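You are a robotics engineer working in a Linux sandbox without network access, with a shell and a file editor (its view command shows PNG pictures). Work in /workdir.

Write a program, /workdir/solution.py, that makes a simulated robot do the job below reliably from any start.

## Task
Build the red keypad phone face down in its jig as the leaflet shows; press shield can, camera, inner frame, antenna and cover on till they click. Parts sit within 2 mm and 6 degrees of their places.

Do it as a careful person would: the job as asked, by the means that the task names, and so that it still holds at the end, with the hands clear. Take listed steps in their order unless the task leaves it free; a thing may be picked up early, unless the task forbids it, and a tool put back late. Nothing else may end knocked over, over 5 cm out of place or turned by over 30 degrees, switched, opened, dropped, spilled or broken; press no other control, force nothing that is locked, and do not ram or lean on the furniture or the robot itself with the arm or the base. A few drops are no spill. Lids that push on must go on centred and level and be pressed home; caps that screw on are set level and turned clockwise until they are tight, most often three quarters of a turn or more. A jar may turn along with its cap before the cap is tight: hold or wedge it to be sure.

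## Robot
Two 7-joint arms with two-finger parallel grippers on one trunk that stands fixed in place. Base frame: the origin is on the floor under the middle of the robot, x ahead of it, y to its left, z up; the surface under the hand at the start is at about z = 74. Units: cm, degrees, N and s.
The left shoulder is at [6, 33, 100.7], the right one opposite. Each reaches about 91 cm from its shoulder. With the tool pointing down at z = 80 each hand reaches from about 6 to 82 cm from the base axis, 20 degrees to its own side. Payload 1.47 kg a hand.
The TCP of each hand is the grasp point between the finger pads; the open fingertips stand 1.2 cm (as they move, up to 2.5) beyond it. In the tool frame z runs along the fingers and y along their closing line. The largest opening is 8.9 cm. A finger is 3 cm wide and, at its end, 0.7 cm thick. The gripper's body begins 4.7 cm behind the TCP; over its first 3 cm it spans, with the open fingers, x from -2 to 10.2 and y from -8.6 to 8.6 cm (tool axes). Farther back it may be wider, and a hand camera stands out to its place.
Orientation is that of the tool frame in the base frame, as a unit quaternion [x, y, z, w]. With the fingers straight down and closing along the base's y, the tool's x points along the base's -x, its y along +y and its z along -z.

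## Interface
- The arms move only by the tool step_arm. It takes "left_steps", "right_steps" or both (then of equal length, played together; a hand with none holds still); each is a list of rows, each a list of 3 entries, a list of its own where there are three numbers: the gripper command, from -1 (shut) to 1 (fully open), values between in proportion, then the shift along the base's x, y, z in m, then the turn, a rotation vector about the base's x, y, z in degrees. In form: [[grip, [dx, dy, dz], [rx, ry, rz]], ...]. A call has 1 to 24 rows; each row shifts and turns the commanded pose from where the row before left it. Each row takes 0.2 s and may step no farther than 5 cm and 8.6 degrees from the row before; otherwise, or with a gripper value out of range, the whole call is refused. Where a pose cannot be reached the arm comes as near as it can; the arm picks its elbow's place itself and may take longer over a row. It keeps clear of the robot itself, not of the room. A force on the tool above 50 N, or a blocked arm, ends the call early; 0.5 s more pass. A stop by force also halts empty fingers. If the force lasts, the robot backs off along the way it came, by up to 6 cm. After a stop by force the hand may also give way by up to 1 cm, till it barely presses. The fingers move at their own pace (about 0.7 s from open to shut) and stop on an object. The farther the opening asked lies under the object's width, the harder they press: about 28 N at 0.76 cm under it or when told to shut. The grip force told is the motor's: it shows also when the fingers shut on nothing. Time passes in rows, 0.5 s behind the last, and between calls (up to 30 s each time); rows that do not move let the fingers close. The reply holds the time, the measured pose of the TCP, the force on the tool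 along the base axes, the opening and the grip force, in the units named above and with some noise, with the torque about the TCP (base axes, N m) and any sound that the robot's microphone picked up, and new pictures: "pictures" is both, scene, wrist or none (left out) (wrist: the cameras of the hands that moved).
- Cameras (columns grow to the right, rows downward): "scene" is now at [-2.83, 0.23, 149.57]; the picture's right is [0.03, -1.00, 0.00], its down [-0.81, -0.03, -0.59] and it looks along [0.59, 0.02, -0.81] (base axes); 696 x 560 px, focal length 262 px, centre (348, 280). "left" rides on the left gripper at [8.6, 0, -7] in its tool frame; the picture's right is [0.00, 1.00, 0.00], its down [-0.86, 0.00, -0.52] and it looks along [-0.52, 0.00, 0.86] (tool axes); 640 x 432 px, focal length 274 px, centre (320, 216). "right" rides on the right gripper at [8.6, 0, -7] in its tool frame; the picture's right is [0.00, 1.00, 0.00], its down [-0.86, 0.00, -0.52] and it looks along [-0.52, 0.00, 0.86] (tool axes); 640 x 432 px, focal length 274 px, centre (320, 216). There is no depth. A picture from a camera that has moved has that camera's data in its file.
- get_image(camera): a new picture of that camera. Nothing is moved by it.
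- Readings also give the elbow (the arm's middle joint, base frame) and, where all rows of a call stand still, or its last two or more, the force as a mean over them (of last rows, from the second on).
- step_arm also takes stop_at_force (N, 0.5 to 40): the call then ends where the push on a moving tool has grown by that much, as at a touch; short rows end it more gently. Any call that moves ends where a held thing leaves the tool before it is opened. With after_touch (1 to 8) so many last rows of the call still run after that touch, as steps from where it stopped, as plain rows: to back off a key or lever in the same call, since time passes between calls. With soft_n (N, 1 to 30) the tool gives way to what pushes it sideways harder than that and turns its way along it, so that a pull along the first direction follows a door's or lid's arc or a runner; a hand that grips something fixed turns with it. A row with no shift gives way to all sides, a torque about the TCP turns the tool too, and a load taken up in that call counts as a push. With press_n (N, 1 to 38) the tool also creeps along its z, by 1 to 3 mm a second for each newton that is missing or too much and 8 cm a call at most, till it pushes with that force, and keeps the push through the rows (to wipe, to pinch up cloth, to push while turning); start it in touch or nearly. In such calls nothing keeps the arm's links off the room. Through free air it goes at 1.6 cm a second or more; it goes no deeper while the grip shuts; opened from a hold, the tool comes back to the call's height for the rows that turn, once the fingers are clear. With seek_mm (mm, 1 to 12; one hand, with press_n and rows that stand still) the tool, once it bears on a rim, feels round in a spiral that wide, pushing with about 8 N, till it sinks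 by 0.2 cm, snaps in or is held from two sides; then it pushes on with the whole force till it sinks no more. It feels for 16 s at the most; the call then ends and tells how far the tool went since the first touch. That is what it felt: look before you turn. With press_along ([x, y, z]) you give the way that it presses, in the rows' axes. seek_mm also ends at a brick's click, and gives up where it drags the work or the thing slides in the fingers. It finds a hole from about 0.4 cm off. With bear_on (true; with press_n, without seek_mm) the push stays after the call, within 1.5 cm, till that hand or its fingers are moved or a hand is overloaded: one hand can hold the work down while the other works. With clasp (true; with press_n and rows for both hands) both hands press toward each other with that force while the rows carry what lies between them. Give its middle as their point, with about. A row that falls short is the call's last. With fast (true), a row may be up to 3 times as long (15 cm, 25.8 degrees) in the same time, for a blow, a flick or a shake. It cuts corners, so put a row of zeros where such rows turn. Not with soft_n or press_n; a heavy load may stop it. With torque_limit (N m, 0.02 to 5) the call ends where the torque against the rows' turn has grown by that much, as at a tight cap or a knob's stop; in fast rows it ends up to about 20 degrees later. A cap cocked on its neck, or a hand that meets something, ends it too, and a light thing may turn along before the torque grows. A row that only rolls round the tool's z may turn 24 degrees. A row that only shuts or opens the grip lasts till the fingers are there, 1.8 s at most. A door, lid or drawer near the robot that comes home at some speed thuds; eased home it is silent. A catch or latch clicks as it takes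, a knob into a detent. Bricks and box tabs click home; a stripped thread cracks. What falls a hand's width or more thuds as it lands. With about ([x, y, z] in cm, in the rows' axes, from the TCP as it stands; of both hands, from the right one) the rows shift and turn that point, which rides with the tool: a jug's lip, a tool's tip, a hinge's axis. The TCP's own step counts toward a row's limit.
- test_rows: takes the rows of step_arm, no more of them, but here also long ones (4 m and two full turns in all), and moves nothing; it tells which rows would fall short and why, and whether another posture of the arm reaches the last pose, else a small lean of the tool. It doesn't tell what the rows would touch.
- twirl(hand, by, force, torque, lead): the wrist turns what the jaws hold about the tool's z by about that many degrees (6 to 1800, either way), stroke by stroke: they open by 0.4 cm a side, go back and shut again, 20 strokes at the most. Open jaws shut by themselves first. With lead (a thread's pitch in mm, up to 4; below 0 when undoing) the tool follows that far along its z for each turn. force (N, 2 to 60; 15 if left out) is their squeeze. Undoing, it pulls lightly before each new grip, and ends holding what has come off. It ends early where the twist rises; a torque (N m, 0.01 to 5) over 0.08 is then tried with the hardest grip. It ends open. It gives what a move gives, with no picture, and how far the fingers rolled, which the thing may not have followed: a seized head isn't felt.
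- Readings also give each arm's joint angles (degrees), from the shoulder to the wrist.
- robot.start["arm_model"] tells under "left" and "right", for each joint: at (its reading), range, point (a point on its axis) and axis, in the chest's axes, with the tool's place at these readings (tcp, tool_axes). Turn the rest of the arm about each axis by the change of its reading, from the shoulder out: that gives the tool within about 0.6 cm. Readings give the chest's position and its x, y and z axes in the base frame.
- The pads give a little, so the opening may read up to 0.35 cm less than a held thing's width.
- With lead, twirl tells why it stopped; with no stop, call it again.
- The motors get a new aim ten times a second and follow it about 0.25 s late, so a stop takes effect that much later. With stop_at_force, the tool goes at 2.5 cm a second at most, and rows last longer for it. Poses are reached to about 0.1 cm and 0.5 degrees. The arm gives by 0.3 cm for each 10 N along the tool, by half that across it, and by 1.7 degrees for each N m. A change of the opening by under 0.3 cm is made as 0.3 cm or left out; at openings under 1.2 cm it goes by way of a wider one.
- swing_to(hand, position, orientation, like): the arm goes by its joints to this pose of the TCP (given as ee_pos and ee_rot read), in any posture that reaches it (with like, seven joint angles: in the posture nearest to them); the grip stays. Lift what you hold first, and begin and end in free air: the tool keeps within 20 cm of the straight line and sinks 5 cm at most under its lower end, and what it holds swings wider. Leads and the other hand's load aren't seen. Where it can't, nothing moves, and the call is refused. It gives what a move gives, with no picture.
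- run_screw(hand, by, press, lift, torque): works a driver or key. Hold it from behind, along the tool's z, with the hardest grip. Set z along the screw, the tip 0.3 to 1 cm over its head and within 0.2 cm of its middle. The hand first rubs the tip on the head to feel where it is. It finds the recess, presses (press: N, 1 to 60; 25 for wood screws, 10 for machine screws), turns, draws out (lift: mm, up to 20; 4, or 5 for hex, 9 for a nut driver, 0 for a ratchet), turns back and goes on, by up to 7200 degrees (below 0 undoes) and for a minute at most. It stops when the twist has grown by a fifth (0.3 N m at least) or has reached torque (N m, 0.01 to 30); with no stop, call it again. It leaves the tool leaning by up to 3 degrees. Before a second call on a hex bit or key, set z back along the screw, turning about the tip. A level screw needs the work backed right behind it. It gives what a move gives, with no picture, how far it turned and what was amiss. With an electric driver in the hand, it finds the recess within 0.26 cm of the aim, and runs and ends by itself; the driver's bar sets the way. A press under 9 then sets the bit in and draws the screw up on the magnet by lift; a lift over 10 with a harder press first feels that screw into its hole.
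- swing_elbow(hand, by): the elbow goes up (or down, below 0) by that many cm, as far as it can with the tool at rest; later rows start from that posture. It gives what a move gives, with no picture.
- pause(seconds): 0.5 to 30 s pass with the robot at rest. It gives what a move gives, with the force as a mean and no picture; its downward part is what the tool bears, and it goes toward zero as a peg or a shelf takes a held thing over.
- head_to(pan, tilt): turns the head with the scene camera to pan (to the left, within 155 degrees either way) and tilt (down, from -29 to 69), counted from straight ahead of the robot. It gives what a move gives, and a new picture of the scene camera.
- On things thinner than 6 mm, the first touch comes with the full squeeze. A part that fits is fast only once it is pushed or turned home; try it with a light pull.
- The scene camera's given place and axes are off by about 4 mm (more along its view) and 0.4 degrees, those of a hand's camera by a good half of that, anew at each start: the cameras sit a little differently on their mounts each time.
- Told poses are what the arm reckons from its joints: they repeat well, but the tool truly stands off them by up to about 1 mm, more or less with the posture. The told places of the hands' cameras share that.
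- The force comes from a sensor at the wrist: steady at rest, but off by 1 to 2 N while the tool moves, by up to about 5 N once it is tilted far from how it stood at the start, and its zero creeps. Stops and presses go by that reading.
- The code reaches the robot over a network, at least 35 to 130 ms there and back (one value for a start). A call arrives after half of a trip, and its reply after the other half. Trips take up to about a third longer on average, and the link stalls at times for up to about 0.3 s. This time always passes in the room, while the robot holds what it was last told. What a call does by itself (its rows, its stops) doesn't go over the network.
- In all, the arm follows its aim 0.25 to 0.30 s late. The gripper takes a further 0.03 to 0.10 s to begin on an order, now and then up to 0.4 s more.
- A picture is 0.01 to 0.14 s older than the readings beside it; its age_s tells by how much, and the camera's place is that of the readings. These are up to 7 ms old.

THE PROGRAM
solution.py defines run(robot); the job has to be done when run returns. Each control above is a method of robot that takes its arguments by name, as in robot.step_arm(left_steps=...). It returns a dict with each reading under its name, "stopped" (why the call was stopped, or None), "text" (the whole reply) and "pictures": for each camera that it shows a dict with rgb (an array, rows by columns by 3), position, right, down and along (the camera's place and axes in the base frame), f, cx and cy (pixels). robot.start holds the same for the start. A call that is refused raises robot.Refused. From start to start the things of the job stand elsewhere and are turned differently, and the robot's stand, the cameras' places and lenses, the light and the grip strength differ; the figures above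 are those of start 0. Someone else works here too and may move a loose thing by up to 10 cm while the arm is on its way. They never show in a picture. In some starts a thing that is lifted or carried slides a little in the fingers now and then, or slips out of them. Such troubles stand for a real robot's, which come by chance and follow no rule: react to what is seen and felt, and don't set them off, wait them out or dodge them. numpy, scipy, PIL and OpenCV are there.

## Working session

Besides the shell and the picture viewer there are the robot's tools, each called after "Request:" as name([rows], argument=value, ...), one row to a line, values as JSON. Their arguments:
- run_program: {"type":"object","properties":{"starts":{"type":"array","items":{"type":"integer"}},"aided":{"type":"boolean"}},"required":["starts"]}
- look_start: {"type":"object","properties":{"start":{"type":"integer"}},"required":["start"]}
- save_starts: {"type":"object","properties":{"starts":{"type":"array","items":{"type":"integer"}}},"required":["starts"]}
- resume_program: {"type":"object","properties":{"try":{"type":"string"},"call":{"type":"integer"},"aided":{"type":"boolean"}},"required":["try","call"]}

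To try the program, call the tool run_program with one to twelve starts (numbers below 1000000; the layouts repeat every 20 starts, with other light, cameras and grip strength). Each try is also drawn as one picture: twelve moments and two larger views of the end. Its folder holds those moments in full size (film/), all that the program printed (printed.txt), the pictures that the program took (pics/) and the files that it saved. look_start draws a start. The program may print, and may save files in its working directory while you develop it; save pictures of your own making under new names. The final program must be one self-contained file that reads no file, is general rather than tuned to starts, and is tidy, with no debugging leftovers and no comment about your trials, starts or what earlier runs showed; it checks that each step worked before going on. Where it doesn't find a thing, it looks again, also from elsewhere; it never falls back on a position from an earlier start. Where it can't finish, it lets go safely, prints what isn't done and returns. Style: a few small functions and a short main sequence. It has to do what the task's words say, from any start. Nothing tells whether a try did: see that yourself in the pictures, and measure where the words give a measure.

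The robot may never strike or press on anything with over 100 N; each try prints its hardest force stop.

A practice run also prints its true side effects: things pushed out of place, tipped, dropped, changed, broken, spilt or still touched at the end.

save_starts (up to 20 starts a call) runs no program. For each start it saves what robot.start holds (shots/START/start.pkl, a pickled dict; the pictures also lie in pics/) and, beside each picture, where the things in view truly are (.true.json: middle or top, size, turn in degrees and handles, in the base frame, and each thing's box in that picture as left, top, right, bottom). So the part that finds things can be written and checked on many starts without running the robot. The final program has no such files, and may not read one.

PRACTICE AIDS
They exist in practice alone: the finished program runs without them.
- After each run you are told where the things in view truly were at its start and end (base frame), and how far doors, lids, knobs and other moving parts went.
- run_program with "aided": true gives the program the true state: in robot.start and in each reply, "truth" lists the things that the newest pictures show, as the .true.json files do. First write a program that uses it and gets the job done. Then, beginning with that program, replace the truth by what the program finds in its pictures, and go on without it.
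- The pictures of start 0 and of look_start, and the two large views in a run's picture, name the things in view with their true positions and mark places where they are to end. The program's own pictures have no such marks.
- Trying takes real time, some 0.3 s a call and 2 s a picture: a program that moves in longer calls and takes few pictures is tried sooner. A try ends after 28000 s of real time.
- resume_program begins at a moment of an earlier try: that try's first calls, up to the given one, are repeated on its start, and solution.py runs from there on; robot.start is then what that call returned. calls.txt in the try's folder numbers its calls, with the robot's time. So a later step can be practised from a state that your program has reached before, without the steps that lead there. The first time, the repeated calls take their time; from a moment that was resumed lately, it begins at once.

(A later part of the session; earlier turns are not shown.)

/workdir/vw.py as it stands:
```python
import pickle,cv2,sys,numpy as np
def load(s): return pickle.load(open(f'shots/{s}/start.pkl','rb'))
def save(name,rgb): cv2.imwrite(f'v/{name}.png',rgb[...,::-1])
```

View /workdir/v/a.png

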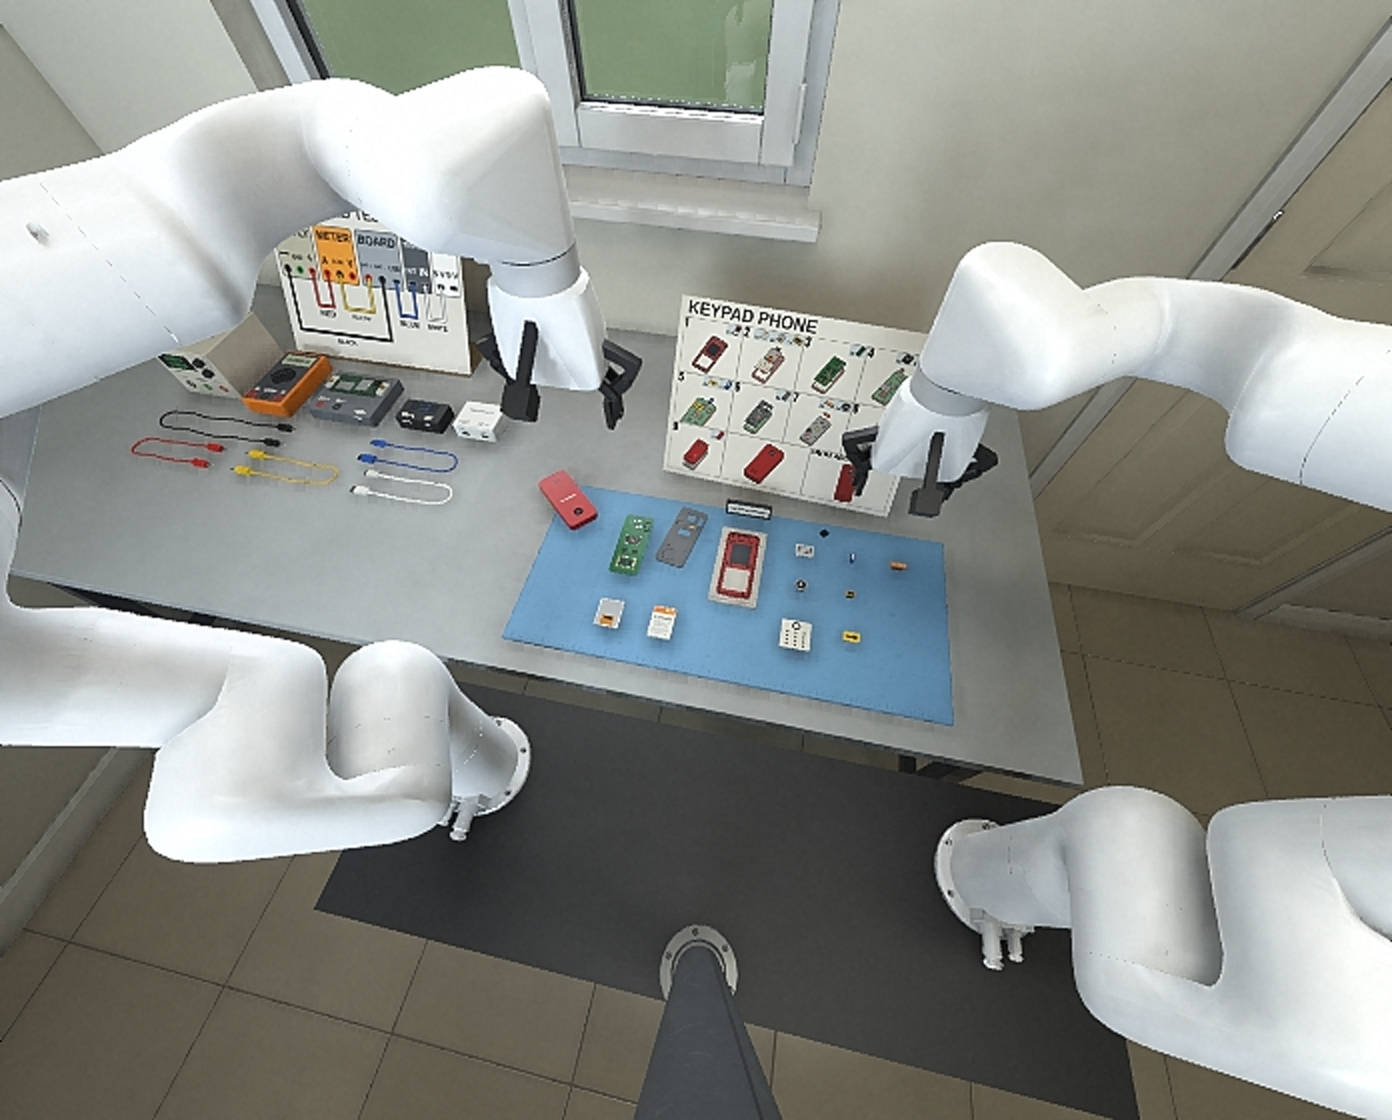

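View /workdir/v/b.png

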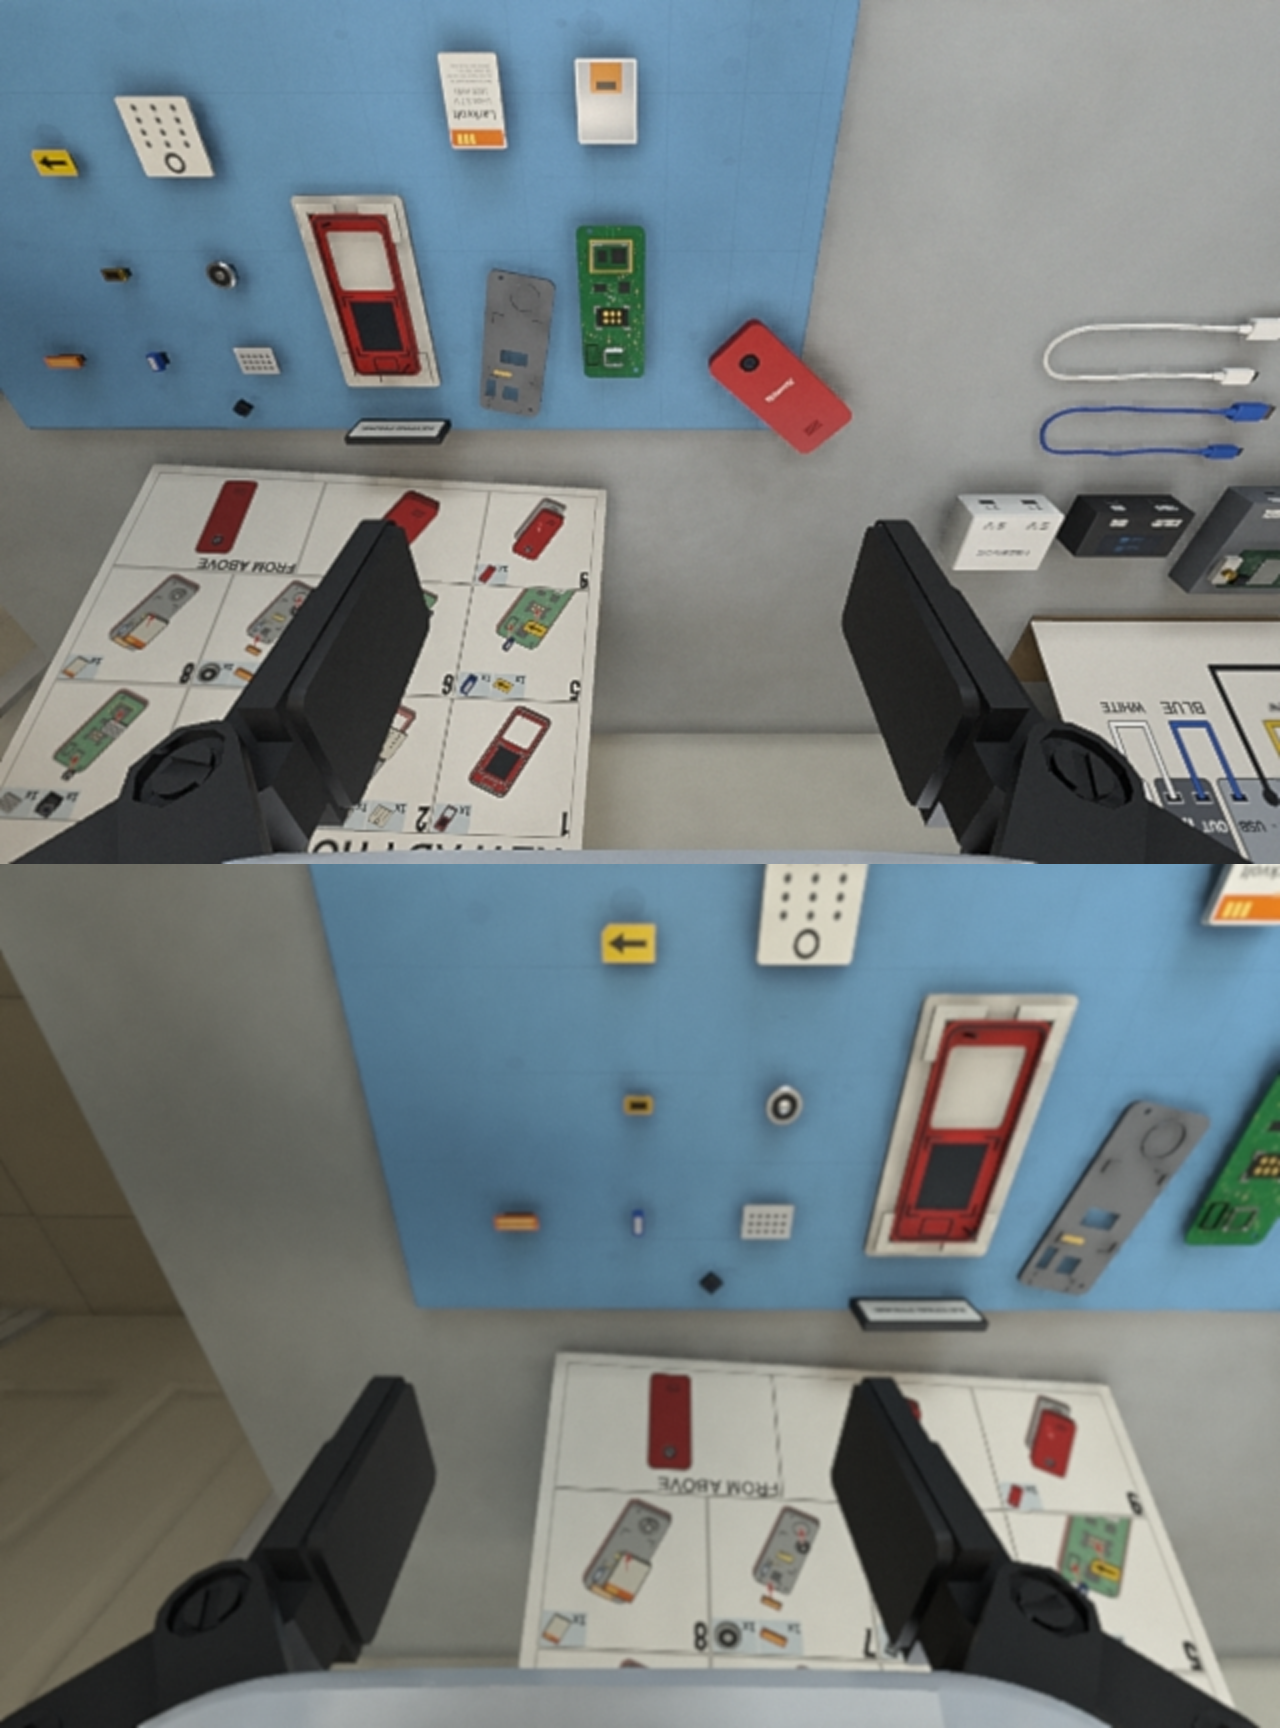

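```bash
cd /workdir; cat > lib0.py <<'E'
import numpy as np, pickle, time
from scipy.spatial.transform import Rotation as Rot
DOWN = Rot.from_quat([0,1,0,0])
def ori(yaw=0., tilt=0.):
    return Rot.from_euler('z',yaw,degrees=True)*Rot.from_euler('y',-tilt,degrees=True)*DOWN
class Arm:
    def __init__(s, robot, side):
        s.r=robot; s.side=side; s.last=robot.start
        s.p=np.array(robot.start[side+'_ee_pos'],float); s.R=Rot.from_quat(robot.start[side+'_ee_rot']); s.g=1.0
    def take(s,rep):
        s.last=rep
        s.p=np.array(rep[s.side+'_ee_pos'],float); s.R=Rot.from_quat(rep[s.side+'_ee_rot'])
    def go(s,p=None,R=None,g=None,step=4.0,pics=None,hold=0,**kw):
        p=s.p if p is None else np.array(p,float); R=s.R if R is None else R
        if g is not None: s.g=g
        d=p-s.p; rv=np.degrees((R*s.R.inv()).as_rotvec())
        n=int(max(1,np.ceil(np.linalg.norm(d)/step),np.ceil(np.linalg.norm(rv)/8)))
        rows=[[s.g,list(d/n/100),list(rv/n)]]*n+[[s.g,[0,0,0],[0,0,0]]]*hold
        while rows:
            k=dict(kw)
            if pics and len(rows)<=24: k['pictures']=pics
            rep=s.r.step_arm(**{s.side+'_steps':rows[:24]},**k); rows=rows[24:]
            if rep['stopped']: print('stopped',rep['stopped']); break
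        s.take(rep); return rep
    def cam_to(s,c,R,**k):
        return s.go(np.array(c)-R.apply([8.6,0,-7]),R,**k)
E
cat lib0.py > solution.py; cat >> solution.py <<'E'
def run(robot):
    L=Arm(robot,'left'); Rr=Arm(robot,'right')
    out={}
    L.go([35,40,108],ori())
    def shot(n):
        p=robot.get_image(camera='right')['pictures']['right']; out[n]=p; print(n,Rr.p,Rr.last['text'][-300:] if n=='leaf0' else '')
    R=ori(0,36)
    Rr.cam_to([38,0,100],R,hold=2); shot('leaf0')
    i=1
    for z,x in ((99,53.5),(92,50.5),(87,48)):
        for y in (-14,-4,6,15)[::1 if z!=92 else -1]:
            Rr.cam_to([x+0.07*y,y,z],R,hold=2); shot('leaf%d'%i); i+=1
    Rr.go([40,0,100],ori())
    pickle.dump(out,open('leaf.pkl','wb'))
E
```

```text
(no output)
```

Request:
run_program(starts=[3], aided=true)

```text
start 3: the program ran to its end; ended at 27 s after 28 calls; force stops 0; side effects: none; picture: runs/002_start3/film.png
truly, at the start (base frame, cm): gold earpiece middle [42.0, -14.5, 75.5], turned -90.0 degrees; small screen middle [31.0, 22.5, 75.5], turned -90.0 degrees; white keymat middle [33.0, -6.5, 75.5], turned -90.0 degrees; green main board middle [44.5, 22.5, 75.5], turned -90.0 degrees; blue vibration motor middle [49.0, -14.5, 75.6], turned -90.0 degrees; yellow sim card middle [34.5, -15.0, 75.3], turned -90.0 degrees; round loudspeaker middle [42.0, -6.5, 75.5], turned -90.0 degrees; white battery pack middle [31.0, 14.0, 75.5], turned -90.0 degrees; shield can middle [49.0, -6.5, 75.2], turned -90.0 degrees; square camera middle [53.6, -9.6, 75.0], turned -133.0 degrees; grey inner frame middle [48.1, 14.5, 75.0], turned -102.0 degrees; orange antenna middle [49.0, -22.0, 75.5], turned -90.0 degrees; red battery cover middle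 [51.6, 36.4, 75.4], turned 138.0 degrees; red face shell middle [44.0, 4.0, 75.9], turned -90.0 degrees; blue job board middle [40.0, 4.0, 75.9], turned -90.0 degrees; keypad phone leaflet middle [70.9, -0.2, 87.3], turned -94.0 degrees
truly, at the end (base frame, cm): gold earpiece middle [42.0, -14.5, 75.5], turned -90.0 degrees; small screen middle [31.0, 22.5, 75.5], turned -90.0 degrees; white keymat middle [33.0, -6.5, 75.5], turned -90.0 degrees; green main board middle [44.5, 22.5, 75.5], turned -90.0 degrees; blue vibration motor middle [49.0, -14.5, 75.6], turned -90.0 degrees; yellow sim card middle [34.5, -15.0, 75.3], turned -90.0 degrees; round loudspeaker middle [42.0, -6.5, 75.5], turned -90.0 degrees; white battery pack middle [31.0, 14.0, 75.5], turned -90.0 degrees; shield can middle [49.0, -6.5, 75.2], turned -90.0 degrees; square camera middle [53.6, -9.6, 75.0], turned -133.0 degrees; grey inner frame middle [48.1, 14.5, 75.0], turned -102.0 degrees; orange antenna middle [49.0, -22.0, 75.5], turned -90.0 degrees; red battery cover middle [51.6, 36.4, 75.4], turned 138.0 degrees; red face shell middle [44.0, 4.0, 75.9], turned -90.0 degrees; blue job board middle [40.0, 4.0, 75.9], turned -90.0 degrees; keypad phone leaflet middle [70.9, -0.2, 87.3], turned -94.0 degrees
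leaf0 [4.903e+01 2.000e-02 9.939e+01] 0.1
right_joint angles: [81.0, -2.7, -36.7, 124.9, -44.3, 38.1, -105.1]
right_elbow: [9.49, -30.71, 130.19]
right joints allow a turn about the tool's z of: [280.0, -70.0]
chest position: [0.0, -0.01, 100.7]
chest axes: [[1.0, 0.0, 0.0], [0.0, 1.0, 0.0], [0.0, 0.0, 1.0]]
head pan, tilt: [11.6, 56.9]
leaf1 [ 63.67 -14.05  98.32] 
leaf2 [64.26 -3.97 98.37] 
leaf3 [65.01  5.95 98.45] 
leaf4 [65.56 15.01 98.4 ] 
leaf5 [62.59 14.98 91.37] 
leaf6 [62.02  6.02 91.4 ] 
leaf7 [61.29 -3.99 91.37] 
leaf8 [ 60.63 -13.96  91.48] 
leaf9 [ 58.04 -14.11  86.36] 
leaf10 [58.84 -3.91 86.42] 
leaf11 [59.46  5.96 86.32] 
leaf12 [60.16 14.99 86.46]
```

```bash
cd /workdir; ls runs/002_start3 runs/002_start3/pics; cat runs/002_start3/calls.txt | head -20; python3 -c "
from vw import *
d=pickle.load(open('runs/002_start3/leaf.pkl','rb'))
f=lambda k:d[k]['rgb'][::-1,::-1]
save('a',cv2.resize(f('leaf0'),None,fx=2.3,fy=2.3,interpolation=cv2.INTER_CUBIC))
save('b',np.vstack([np.hstack([f('leaf%d'%i) for i in r]) for r in ((4,3,2),(5,6,7),(12,11,10))]))
"
```

```text
runs/002_start3:
calls.txt
film
film.png
leaf.pkl
pics
printed.txt
solution.py

runs/002_start3/pics:
000_left.json
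000_left.png
000_right.json
000_right.png
000_scene.json
000_scene.png
003_right.json
003_right.png
006_right.json
006_right.png
008_right.json
008_right.png
010_right.json
010_right.png
013_right.json
013_right.png
015_right.json
015_right.png
017_right.json
017_right.png
019_right.json
019_right.png
022_right.json
022_right.png
024_right.json
024_right.png
026_right.json
026_right.png
028_right.json
028_right.png
031_right.json
031_right.png
1 1.8 s step_arm
2 3.8 s step_arm
3 3.9 s get_image
4 6.1 s step_arm
5 6.2 s get_image
6 7.8 s step_arm
7 7.9 s get_image
8 9.5 s step_arm
9 9.6 s get_image
10 11.4 s step_arm
11 11.4 s get_image
12 12.8 s step_arm
13 12.9 s get_image
14 14.6 s step_arm
15 14.6 s get_image
16 16.2 s step_arm
17 16.3 s get_image
18 17.9 s step_arm
19 18.0 s get_image
20 19.4 s step_arm
```

View /workdir/v/a.png

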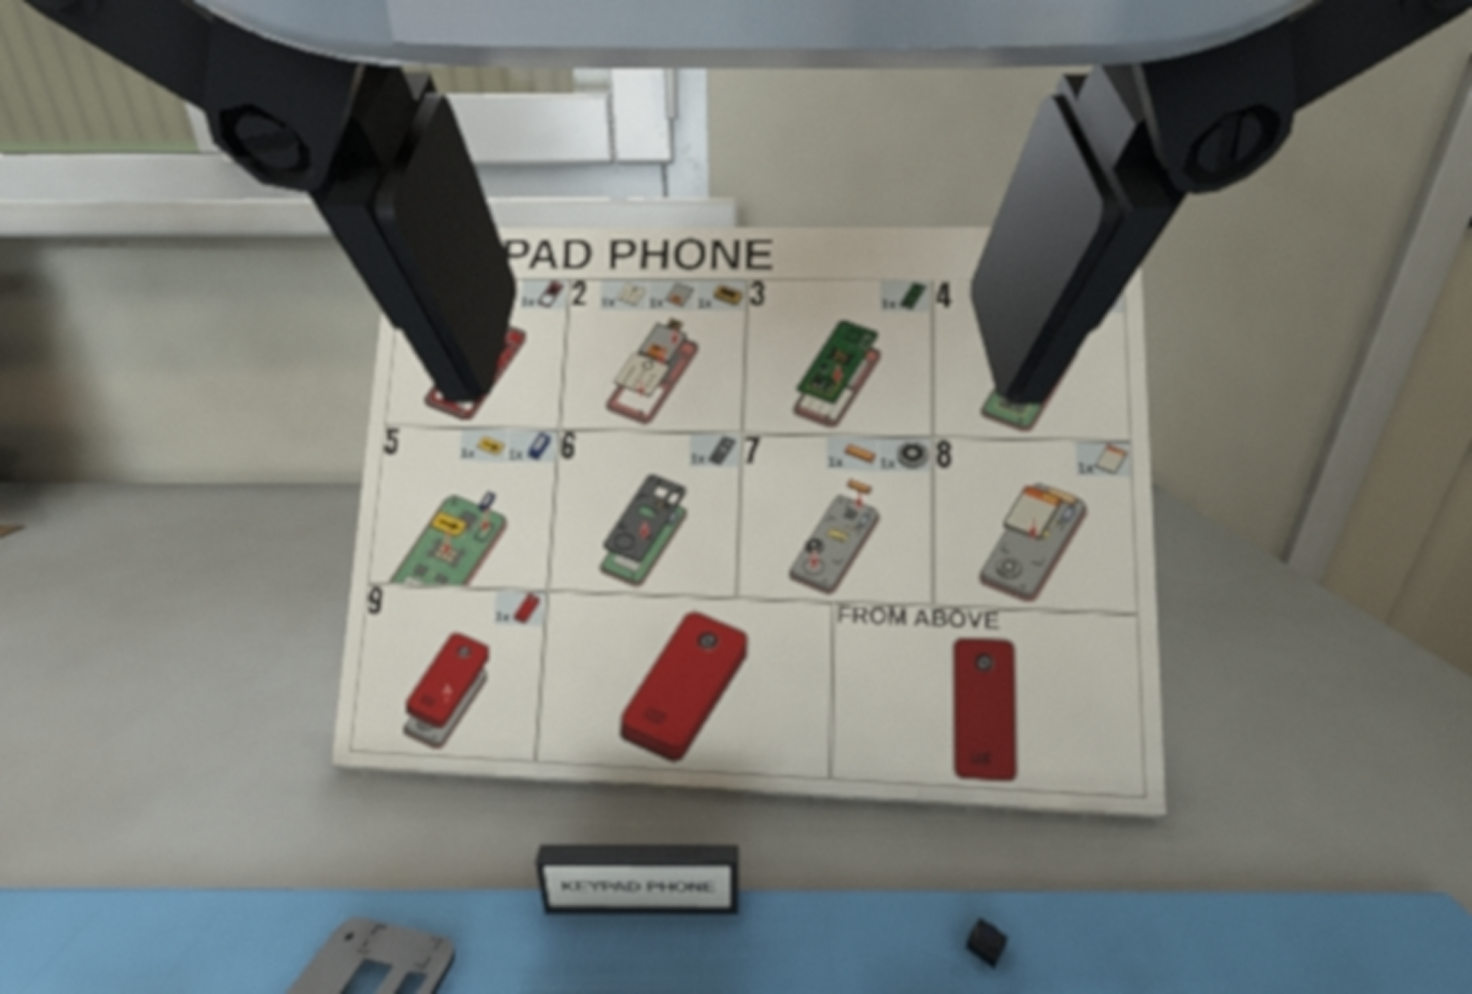

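View /workdir/v/b.png

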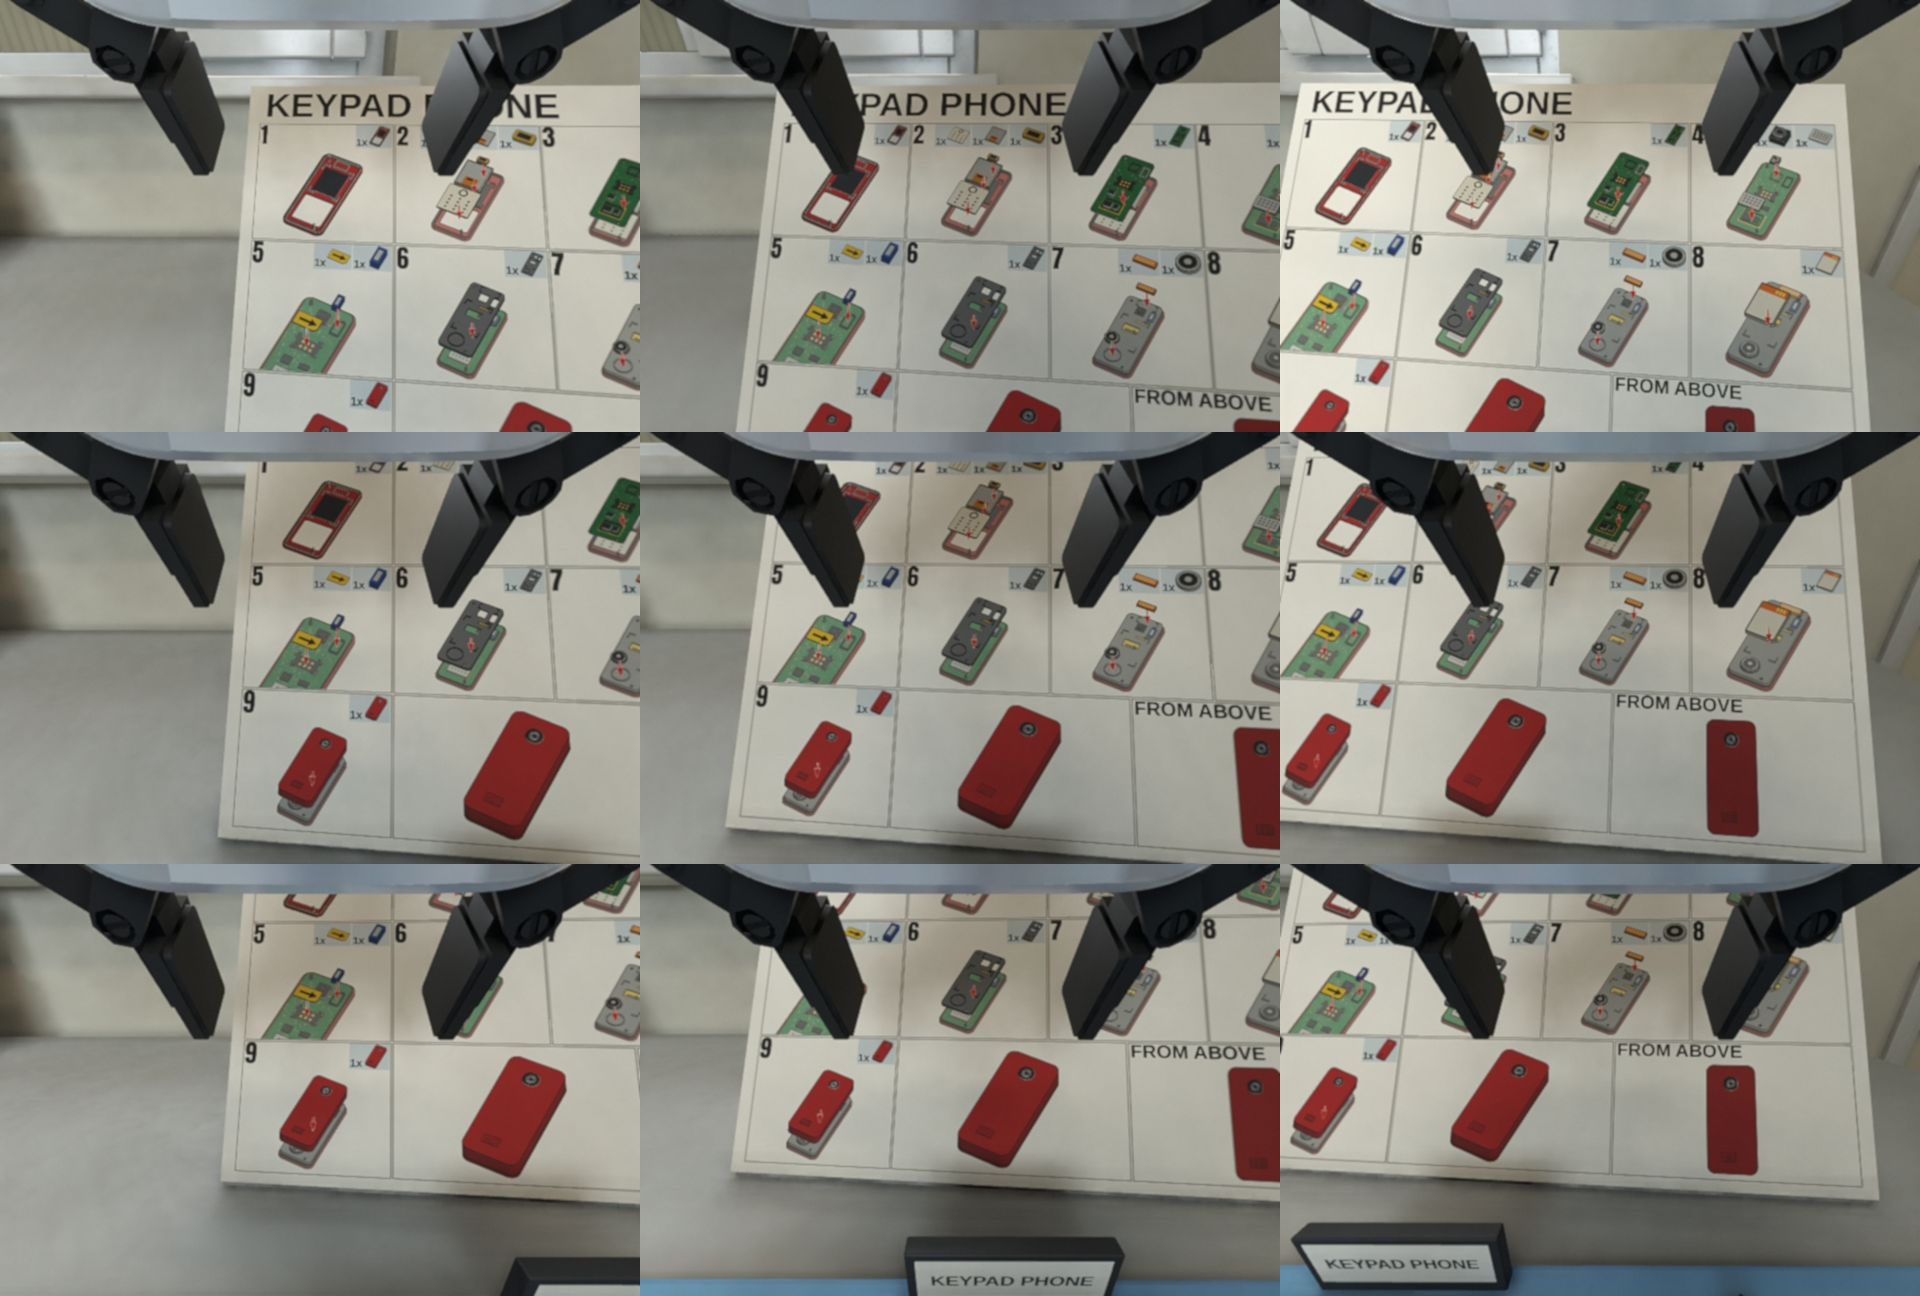

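```bash
cd /workdir; cat lib0.py > solution.py; cat >> solution.py <<'E'
def run(robot):
    L=Arm(robot,'left'); Rr=Arm(robot,'right')
    out={}
    Rr.go([35,-50,108],ori())
    def shot(n):
        p=robot.get_image(camera='left')['pictures']['left']; out[n]=p; p['tcp']=L.p; p['q']=L.R.as_quat(); print(n,L.p)
    R=ori(0,30)
    i=0
    L.cam_to([45,10,100],R)
    for z,x in ((99,57),(92,53.5)):
        for y in (-15,-5,5,15)[::-1 if z!=92 else 1]:
            L.cam_to([x+0.07*y,y,z],R,hold=2); shot('leaf%d'%i); i+=1
    L.go([45,10,100],ori())
    T={t['name']:np.array(t['centre']) for t in robot.start['truth']} if isinstance(robot.start['truth'],list) else None
    print(robot.start['truth'])
    R=ori(0,-31.2)
    sh=T['red face shell']
    # camera straight down
    for n,c,h in (('cover',T['red battery cover'],13),('board',T['green main board'],12),('screen',T['small screen'],12),('batt',T['white battery pack'],12),('frame',T['grey inner frame'],13),('shell',sh,13),('keymat',T['white keymat'],12),('sim',T['yellow sim card'],12),('spk',T['round loudspeaker'],12),('can',T['shield can'],12),('motor',T['blue vibration motor'],12)):
        L.cam_to(c+[0,0,h+1.5],R,hold=2); shot('top_'+n)
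    L.go([45,0,95],ori())
    pickle.dump(out,open('leaf.pkl','wb'))
E
```

```text
(no output)
```

Request:
run_program(starts=[3], aided=true)

```text
start 3: the program ran to its end; ended at 44 s after 42 calls; force stops 0; side effects: none; picture: runs/003_start3/film.png
truly, at the start (base frame, cm): gold earpiece middle [42.0, -14.5, 75.5], turned -90.0 degrees; small screen middle [31.0, 22.5, 75.5], turned -90.0 degrees; white keymat middle [33.0, -6.5, 75.5], turned -90.0 degrees; green main board middle [44.5, 22.5, 75.5], turned -90.0 degrees; blue vibration motor middle [49.0, -14.5, 75.6], turned -90.0 degrees; yellow sim card middle [34.5, -15.0, 75.3], turned -90.0 degrees; round loudspeaker middle [42.0, -6.5, 75.5], turned -90.0 degrees; white battery pack middle [31.0, 14.0, 75.5], turned -90.0 degrees; shield can middle [49.0, -6.5, 75.2], turned -90.0 degrees; square camera middle [53.6, -9.6, 75.0], turned -133.0 degrees; grey inner frame middle [48.1, 14.5, 75.0], turned -102.0 degrees; orange antenna middle [49.0, -22.0, 75.5], turned -90.0 degrees; red battery cover middle [51.6, 36.4, 75.4], turned 138.0 degrees; red face shell middle [44.0, 4.0, 75.9], turned -90.0 degrees; blue job board middle [40.0, 4.0, 75.9], turned -90.0 degrees; keypad phone leaflet middle [70.9, -0.2, 87.3], turned -94.0 degrees
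truly, at the end (base frame, cm): gold earpiece middle [42.0, -14.5, 75.5], turned -90.0 degrees; small screen middle [31.0, 22.5, 75.5], turned -90.0 degrees; white keymat middle [33.0, -6.5, 75.5], turned -90.0 degrees; green main board middle [44.5, 22.5, 75.5], turned -90.0 degrees; blue vibration motor middle [49.0, -14.5, 75.6], turned -90.0 degrees; yellow sim card middle [34.5, -15.0, 75.3], turned -90.0 degrees; round loudspeaker middle [42.0, -6.5, 75.5], turned -90.0 degrees; white battery pack middle [31.0, 14.0, 75.5], turned -90.0 degrees; shield can middle [49.0, -6.5, 75.2], turned -90.0 degrees; square camera middle [53.6, -9.6, 75.0], turned -133.0 degrees; grey inner frame middle [48.1, 14.5, 75.0], turned -102.0 degrees; orange antenna middle [49.0, -22.0, 75.5], turned -90.0 degrees; red battery cover middle [51.6, 36.4, 75.4], turned 138.0 degrees; red face shell middle [44.0, 4.0, 75.9], turned -90.0 degrees; blue job board middle [40.0, 4.0, 75.9], turned -90.0 degrees; keypad phone leaflet middle [70.9, -0.2, 87.3], turned -94.0 degrees
 [42.0, -14.5, 75.5], 'size': [1.6, 0.9, 0.4], 'yaw': -90.0, 'tilt': 0, 'foot_top_z': [75.3, 75.7]}, {'name': 'small screen', 'centre': [31.0, 22.5, 75.5], 'size': [3.8, 4.6, 0.3], 'yaw': -90.0, 'tilt': 0, 'foot_top_z': [75.3, 75.6]}, {'name': 'white keymat', 'centre': [33.0, -6.5, 75.5], 'size': [4.5, 4.6, 0.5], 'yaw': -90.0, 'tilt': 0, 'foot_top_z': [75.3, 75.8]}, {'name': 'green main board', 'centre': [44.5, 22.5, 75.5], 'size': [5.0, 12.0, 0.4], 'yaw': -90.0, 'tilt': 0, 'foot_top_z': [75.3, 75.7]}, {'name': 'blue vibration motor', 'centre': [49.0, -14.5, 75.6], 'size': [0.7, 1.5, 0.7], 'yaw': -90.0, 'tilt': 0, 'foot_top_z': [75.3, 75.9]}, {'name': 'yellow sim card', 'centre': [34.5, -15.0, 75.3], 'size': [2.5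, 1.5, 0.1], 'yaw': -90.0, 'tilt': 0, 'foot_top_z': [75.3, 75.4]}, {'name': 'round loudspeaker', 'centre': [42.0, -6.5, 75.5], 'size': [2.0, 2.0, 0.4], 'yaw': -90.0, 'tilt': 0, 'foot_top_z': [75.3, 75.7]}, {'name': 'white battery pack', 'centre': [31.0, 14.0, 75.5], 'size': [3.6, 5.2, 0.5], 'yaw': -90.0, 'tilt': 0, 'foot_top_z': [75.3, 75.8]}, {'name': 'shield can', 'centre': [49.0, -6.5, 75.2], 'size': [3.0, 2.2, 0.3], 'yaw': -90.0, 'tilt': 0, 'foot_top_z': [75.1, 75.4]}, {'name': 'square camera', 'centre': [53.6, -9.6, 75.0], 'size': [1.2, 1.2, 0.9], 'yaw': -133.0, 'tilt': 0, 'foot_top_z': [74.6, 75.5]}, {'name': 'grey inner frame', 'centre': [48.1, 14.5, 75.0], 'size': [5.1, 12.1, 0.8], 'yaw': -102.0, 'tilt': 0, 'foot_top_z': [74.6, 75.4]}, {'name': 'orange antenna', 'centre': [49.0, -22.0, 75.5], 'size': [2.6, 0.8, 0.5], 'yaw': -90.0, 'tilt': 0, 'foot_top_z': [75.3, 75.8]}, {'name': 'red battery cover', 'centre': [51.6, 36.4, 75.4], 'size': [5.6, 12.6, 1.5], 'yaw': 138.0, 'tilt': 0, 'foot_top_z': [74.6, 76.1]}, {'name': 'red face shell', 'centre': [44.0, 4.0, 75.9], 'size': [5.6, 12.6, 1.4], 'yaw': -90.0, 'tilt': 0, 'foot_top_z': [75.2, 76.6]}, {'name': 'blue job board', 'centre': [40.0, 4.0, 75.9], 'size': [68.0, 32.0, 3.8], 'yaw': -90.0, 'tilt': 0, 'foot_top_z': [74.0, 77.8]}, {'name': 'keypad phone leaflet', 'centre': [70.9, -0.2, 87.3], 'size': [42.0, 19.3, 26.5], 'yaw': -94.0, 'tilt': 0, 'foot_top_z': [74.0, 100.5]}]
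top_cover [55.32 36.43 79.35]
top_board [48.29 22.43 78.64]
top_screen [34.69 22.6  78.47]
top_batt [34.72 13.86 78.55]
top_frame [51.82 14.59 79.09]
top_shell [47.71  3.99 79.91]
top_keymat [36.78 -6.47 78.55]
top_sim [ 38.21 -15.04  78.4 ]
top_spk [45.68 -6.42 78.55]
top_can [52.74 -6.51 78.23]
top_motor [52.68 -7.17 78.32]
```

```bash
cd /workdir; python3 -c "
from vw import *
d=pickle.load(open('runs/003_start3/leaf.pkl','rb'))
f=lambda k:d[k]['rgb'][::-1,::-1]
z=lambda a,s:cv2.resize(a,None,fx=s,fy=s,interpolation=cv2.INTER_CUBIC)
save('a',np.vstack([np.hstack([z(f('leaf%d'%i)[120:340,220:420],2.4) for i in r]) for r in ((0,1,2,3),(7,6,5,4))]))
save('b',np.vstack([np.hstack([z(f('top_'+i)[50:390,200:440],2) for i in r]) for r in (('shell','board','frame','cover'),('screen','batt','keymat','sim'))]))
"
```

```text
(no output)
```

View /workdir/v/a.png

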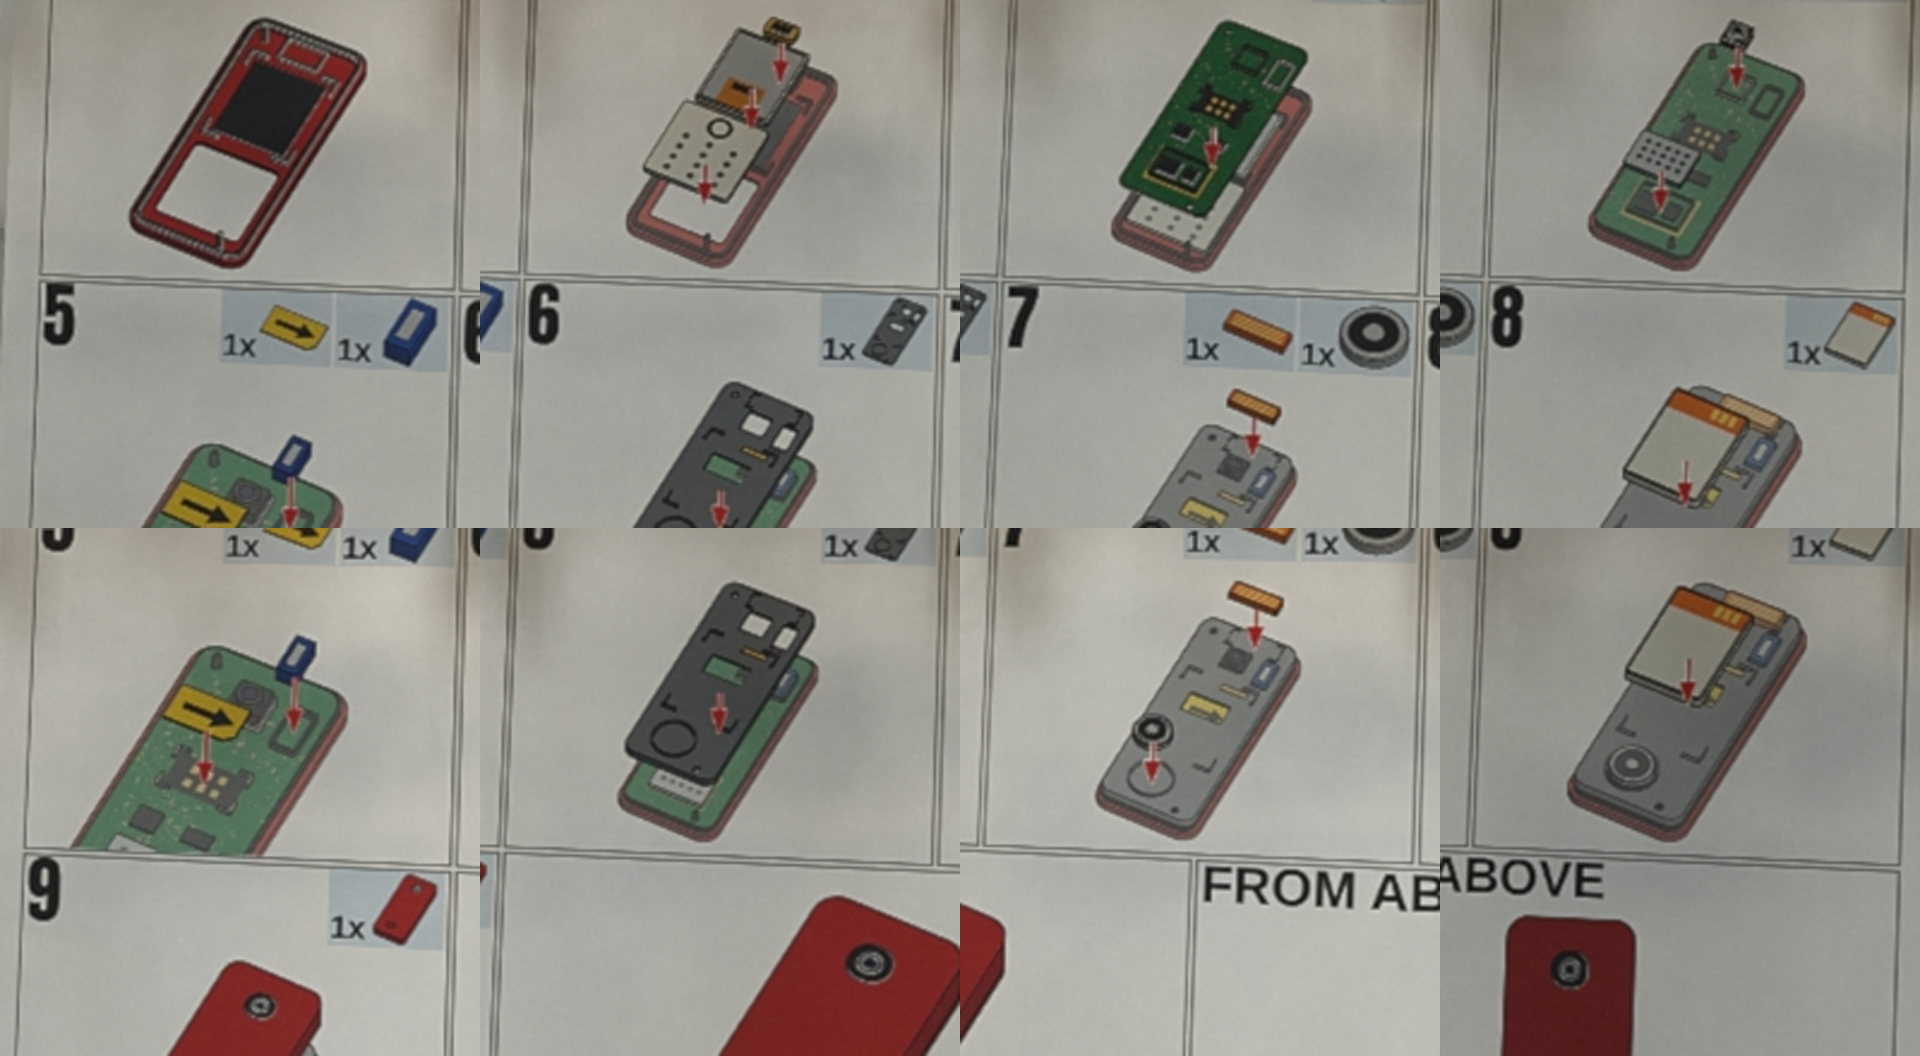

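View /workdir/v/b.png

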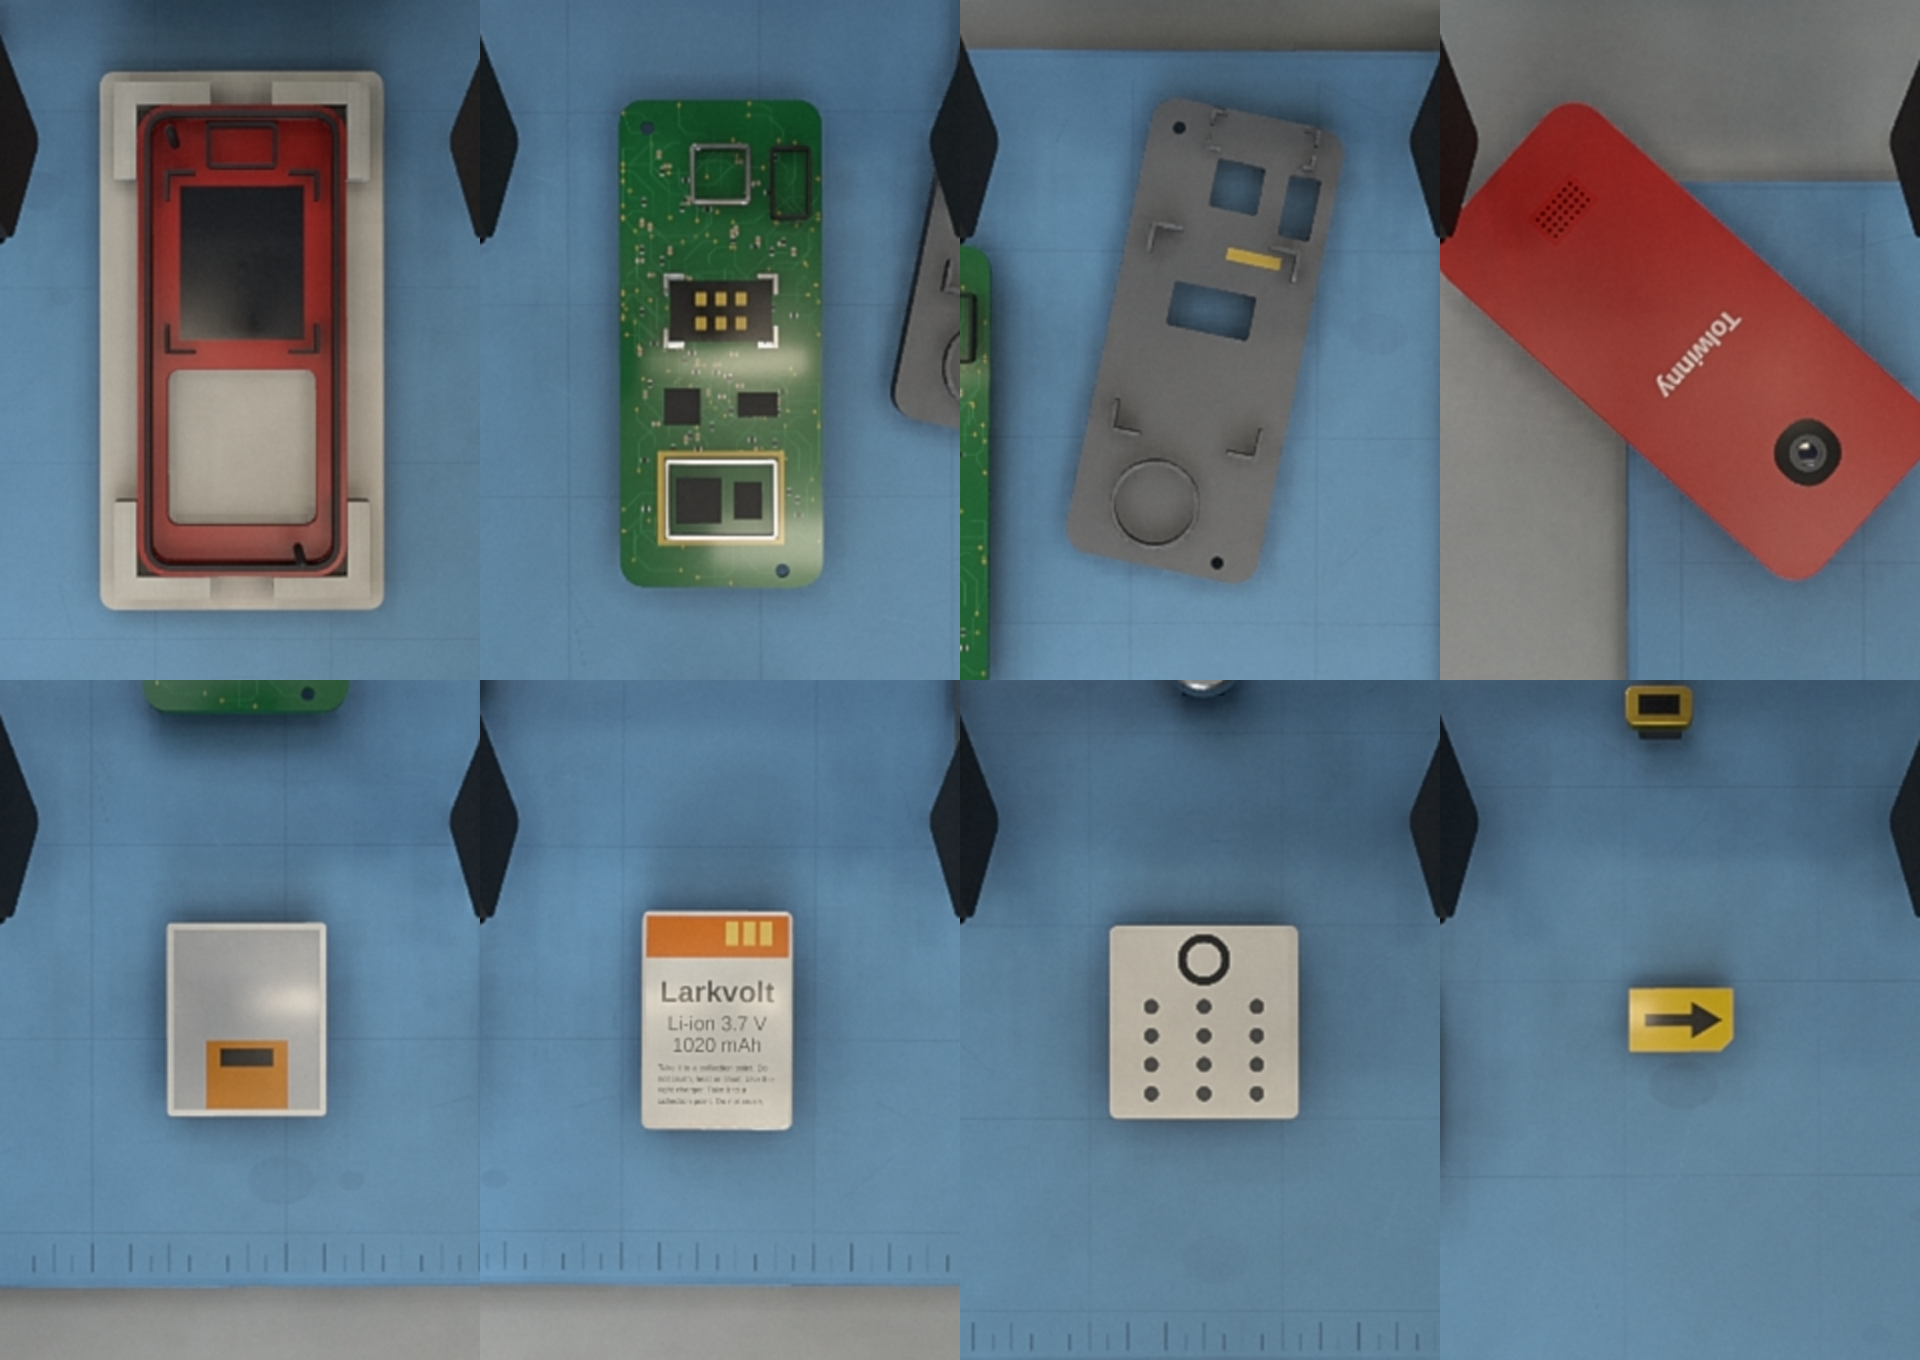

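```bash
cd /workdir; python3 -c "
from vw import *
d=pickle.load(open('runs/003_start3/leaf.pkl','rb'))
f=lambda k:d[k]['rgb'][::-1,::-1]
z=lambda a,s:cv2.resize(a,None,fx=s,fy=s,interpolation=cv2.INTER_CUBIC)
save('b',np.vstack([np.hstack([z(f('top_'+i)[0:432,0:640],1.5) for i in r]) for r in (('spk','can'),('motor','sim'))]))
"
```

```text
(no output)
```

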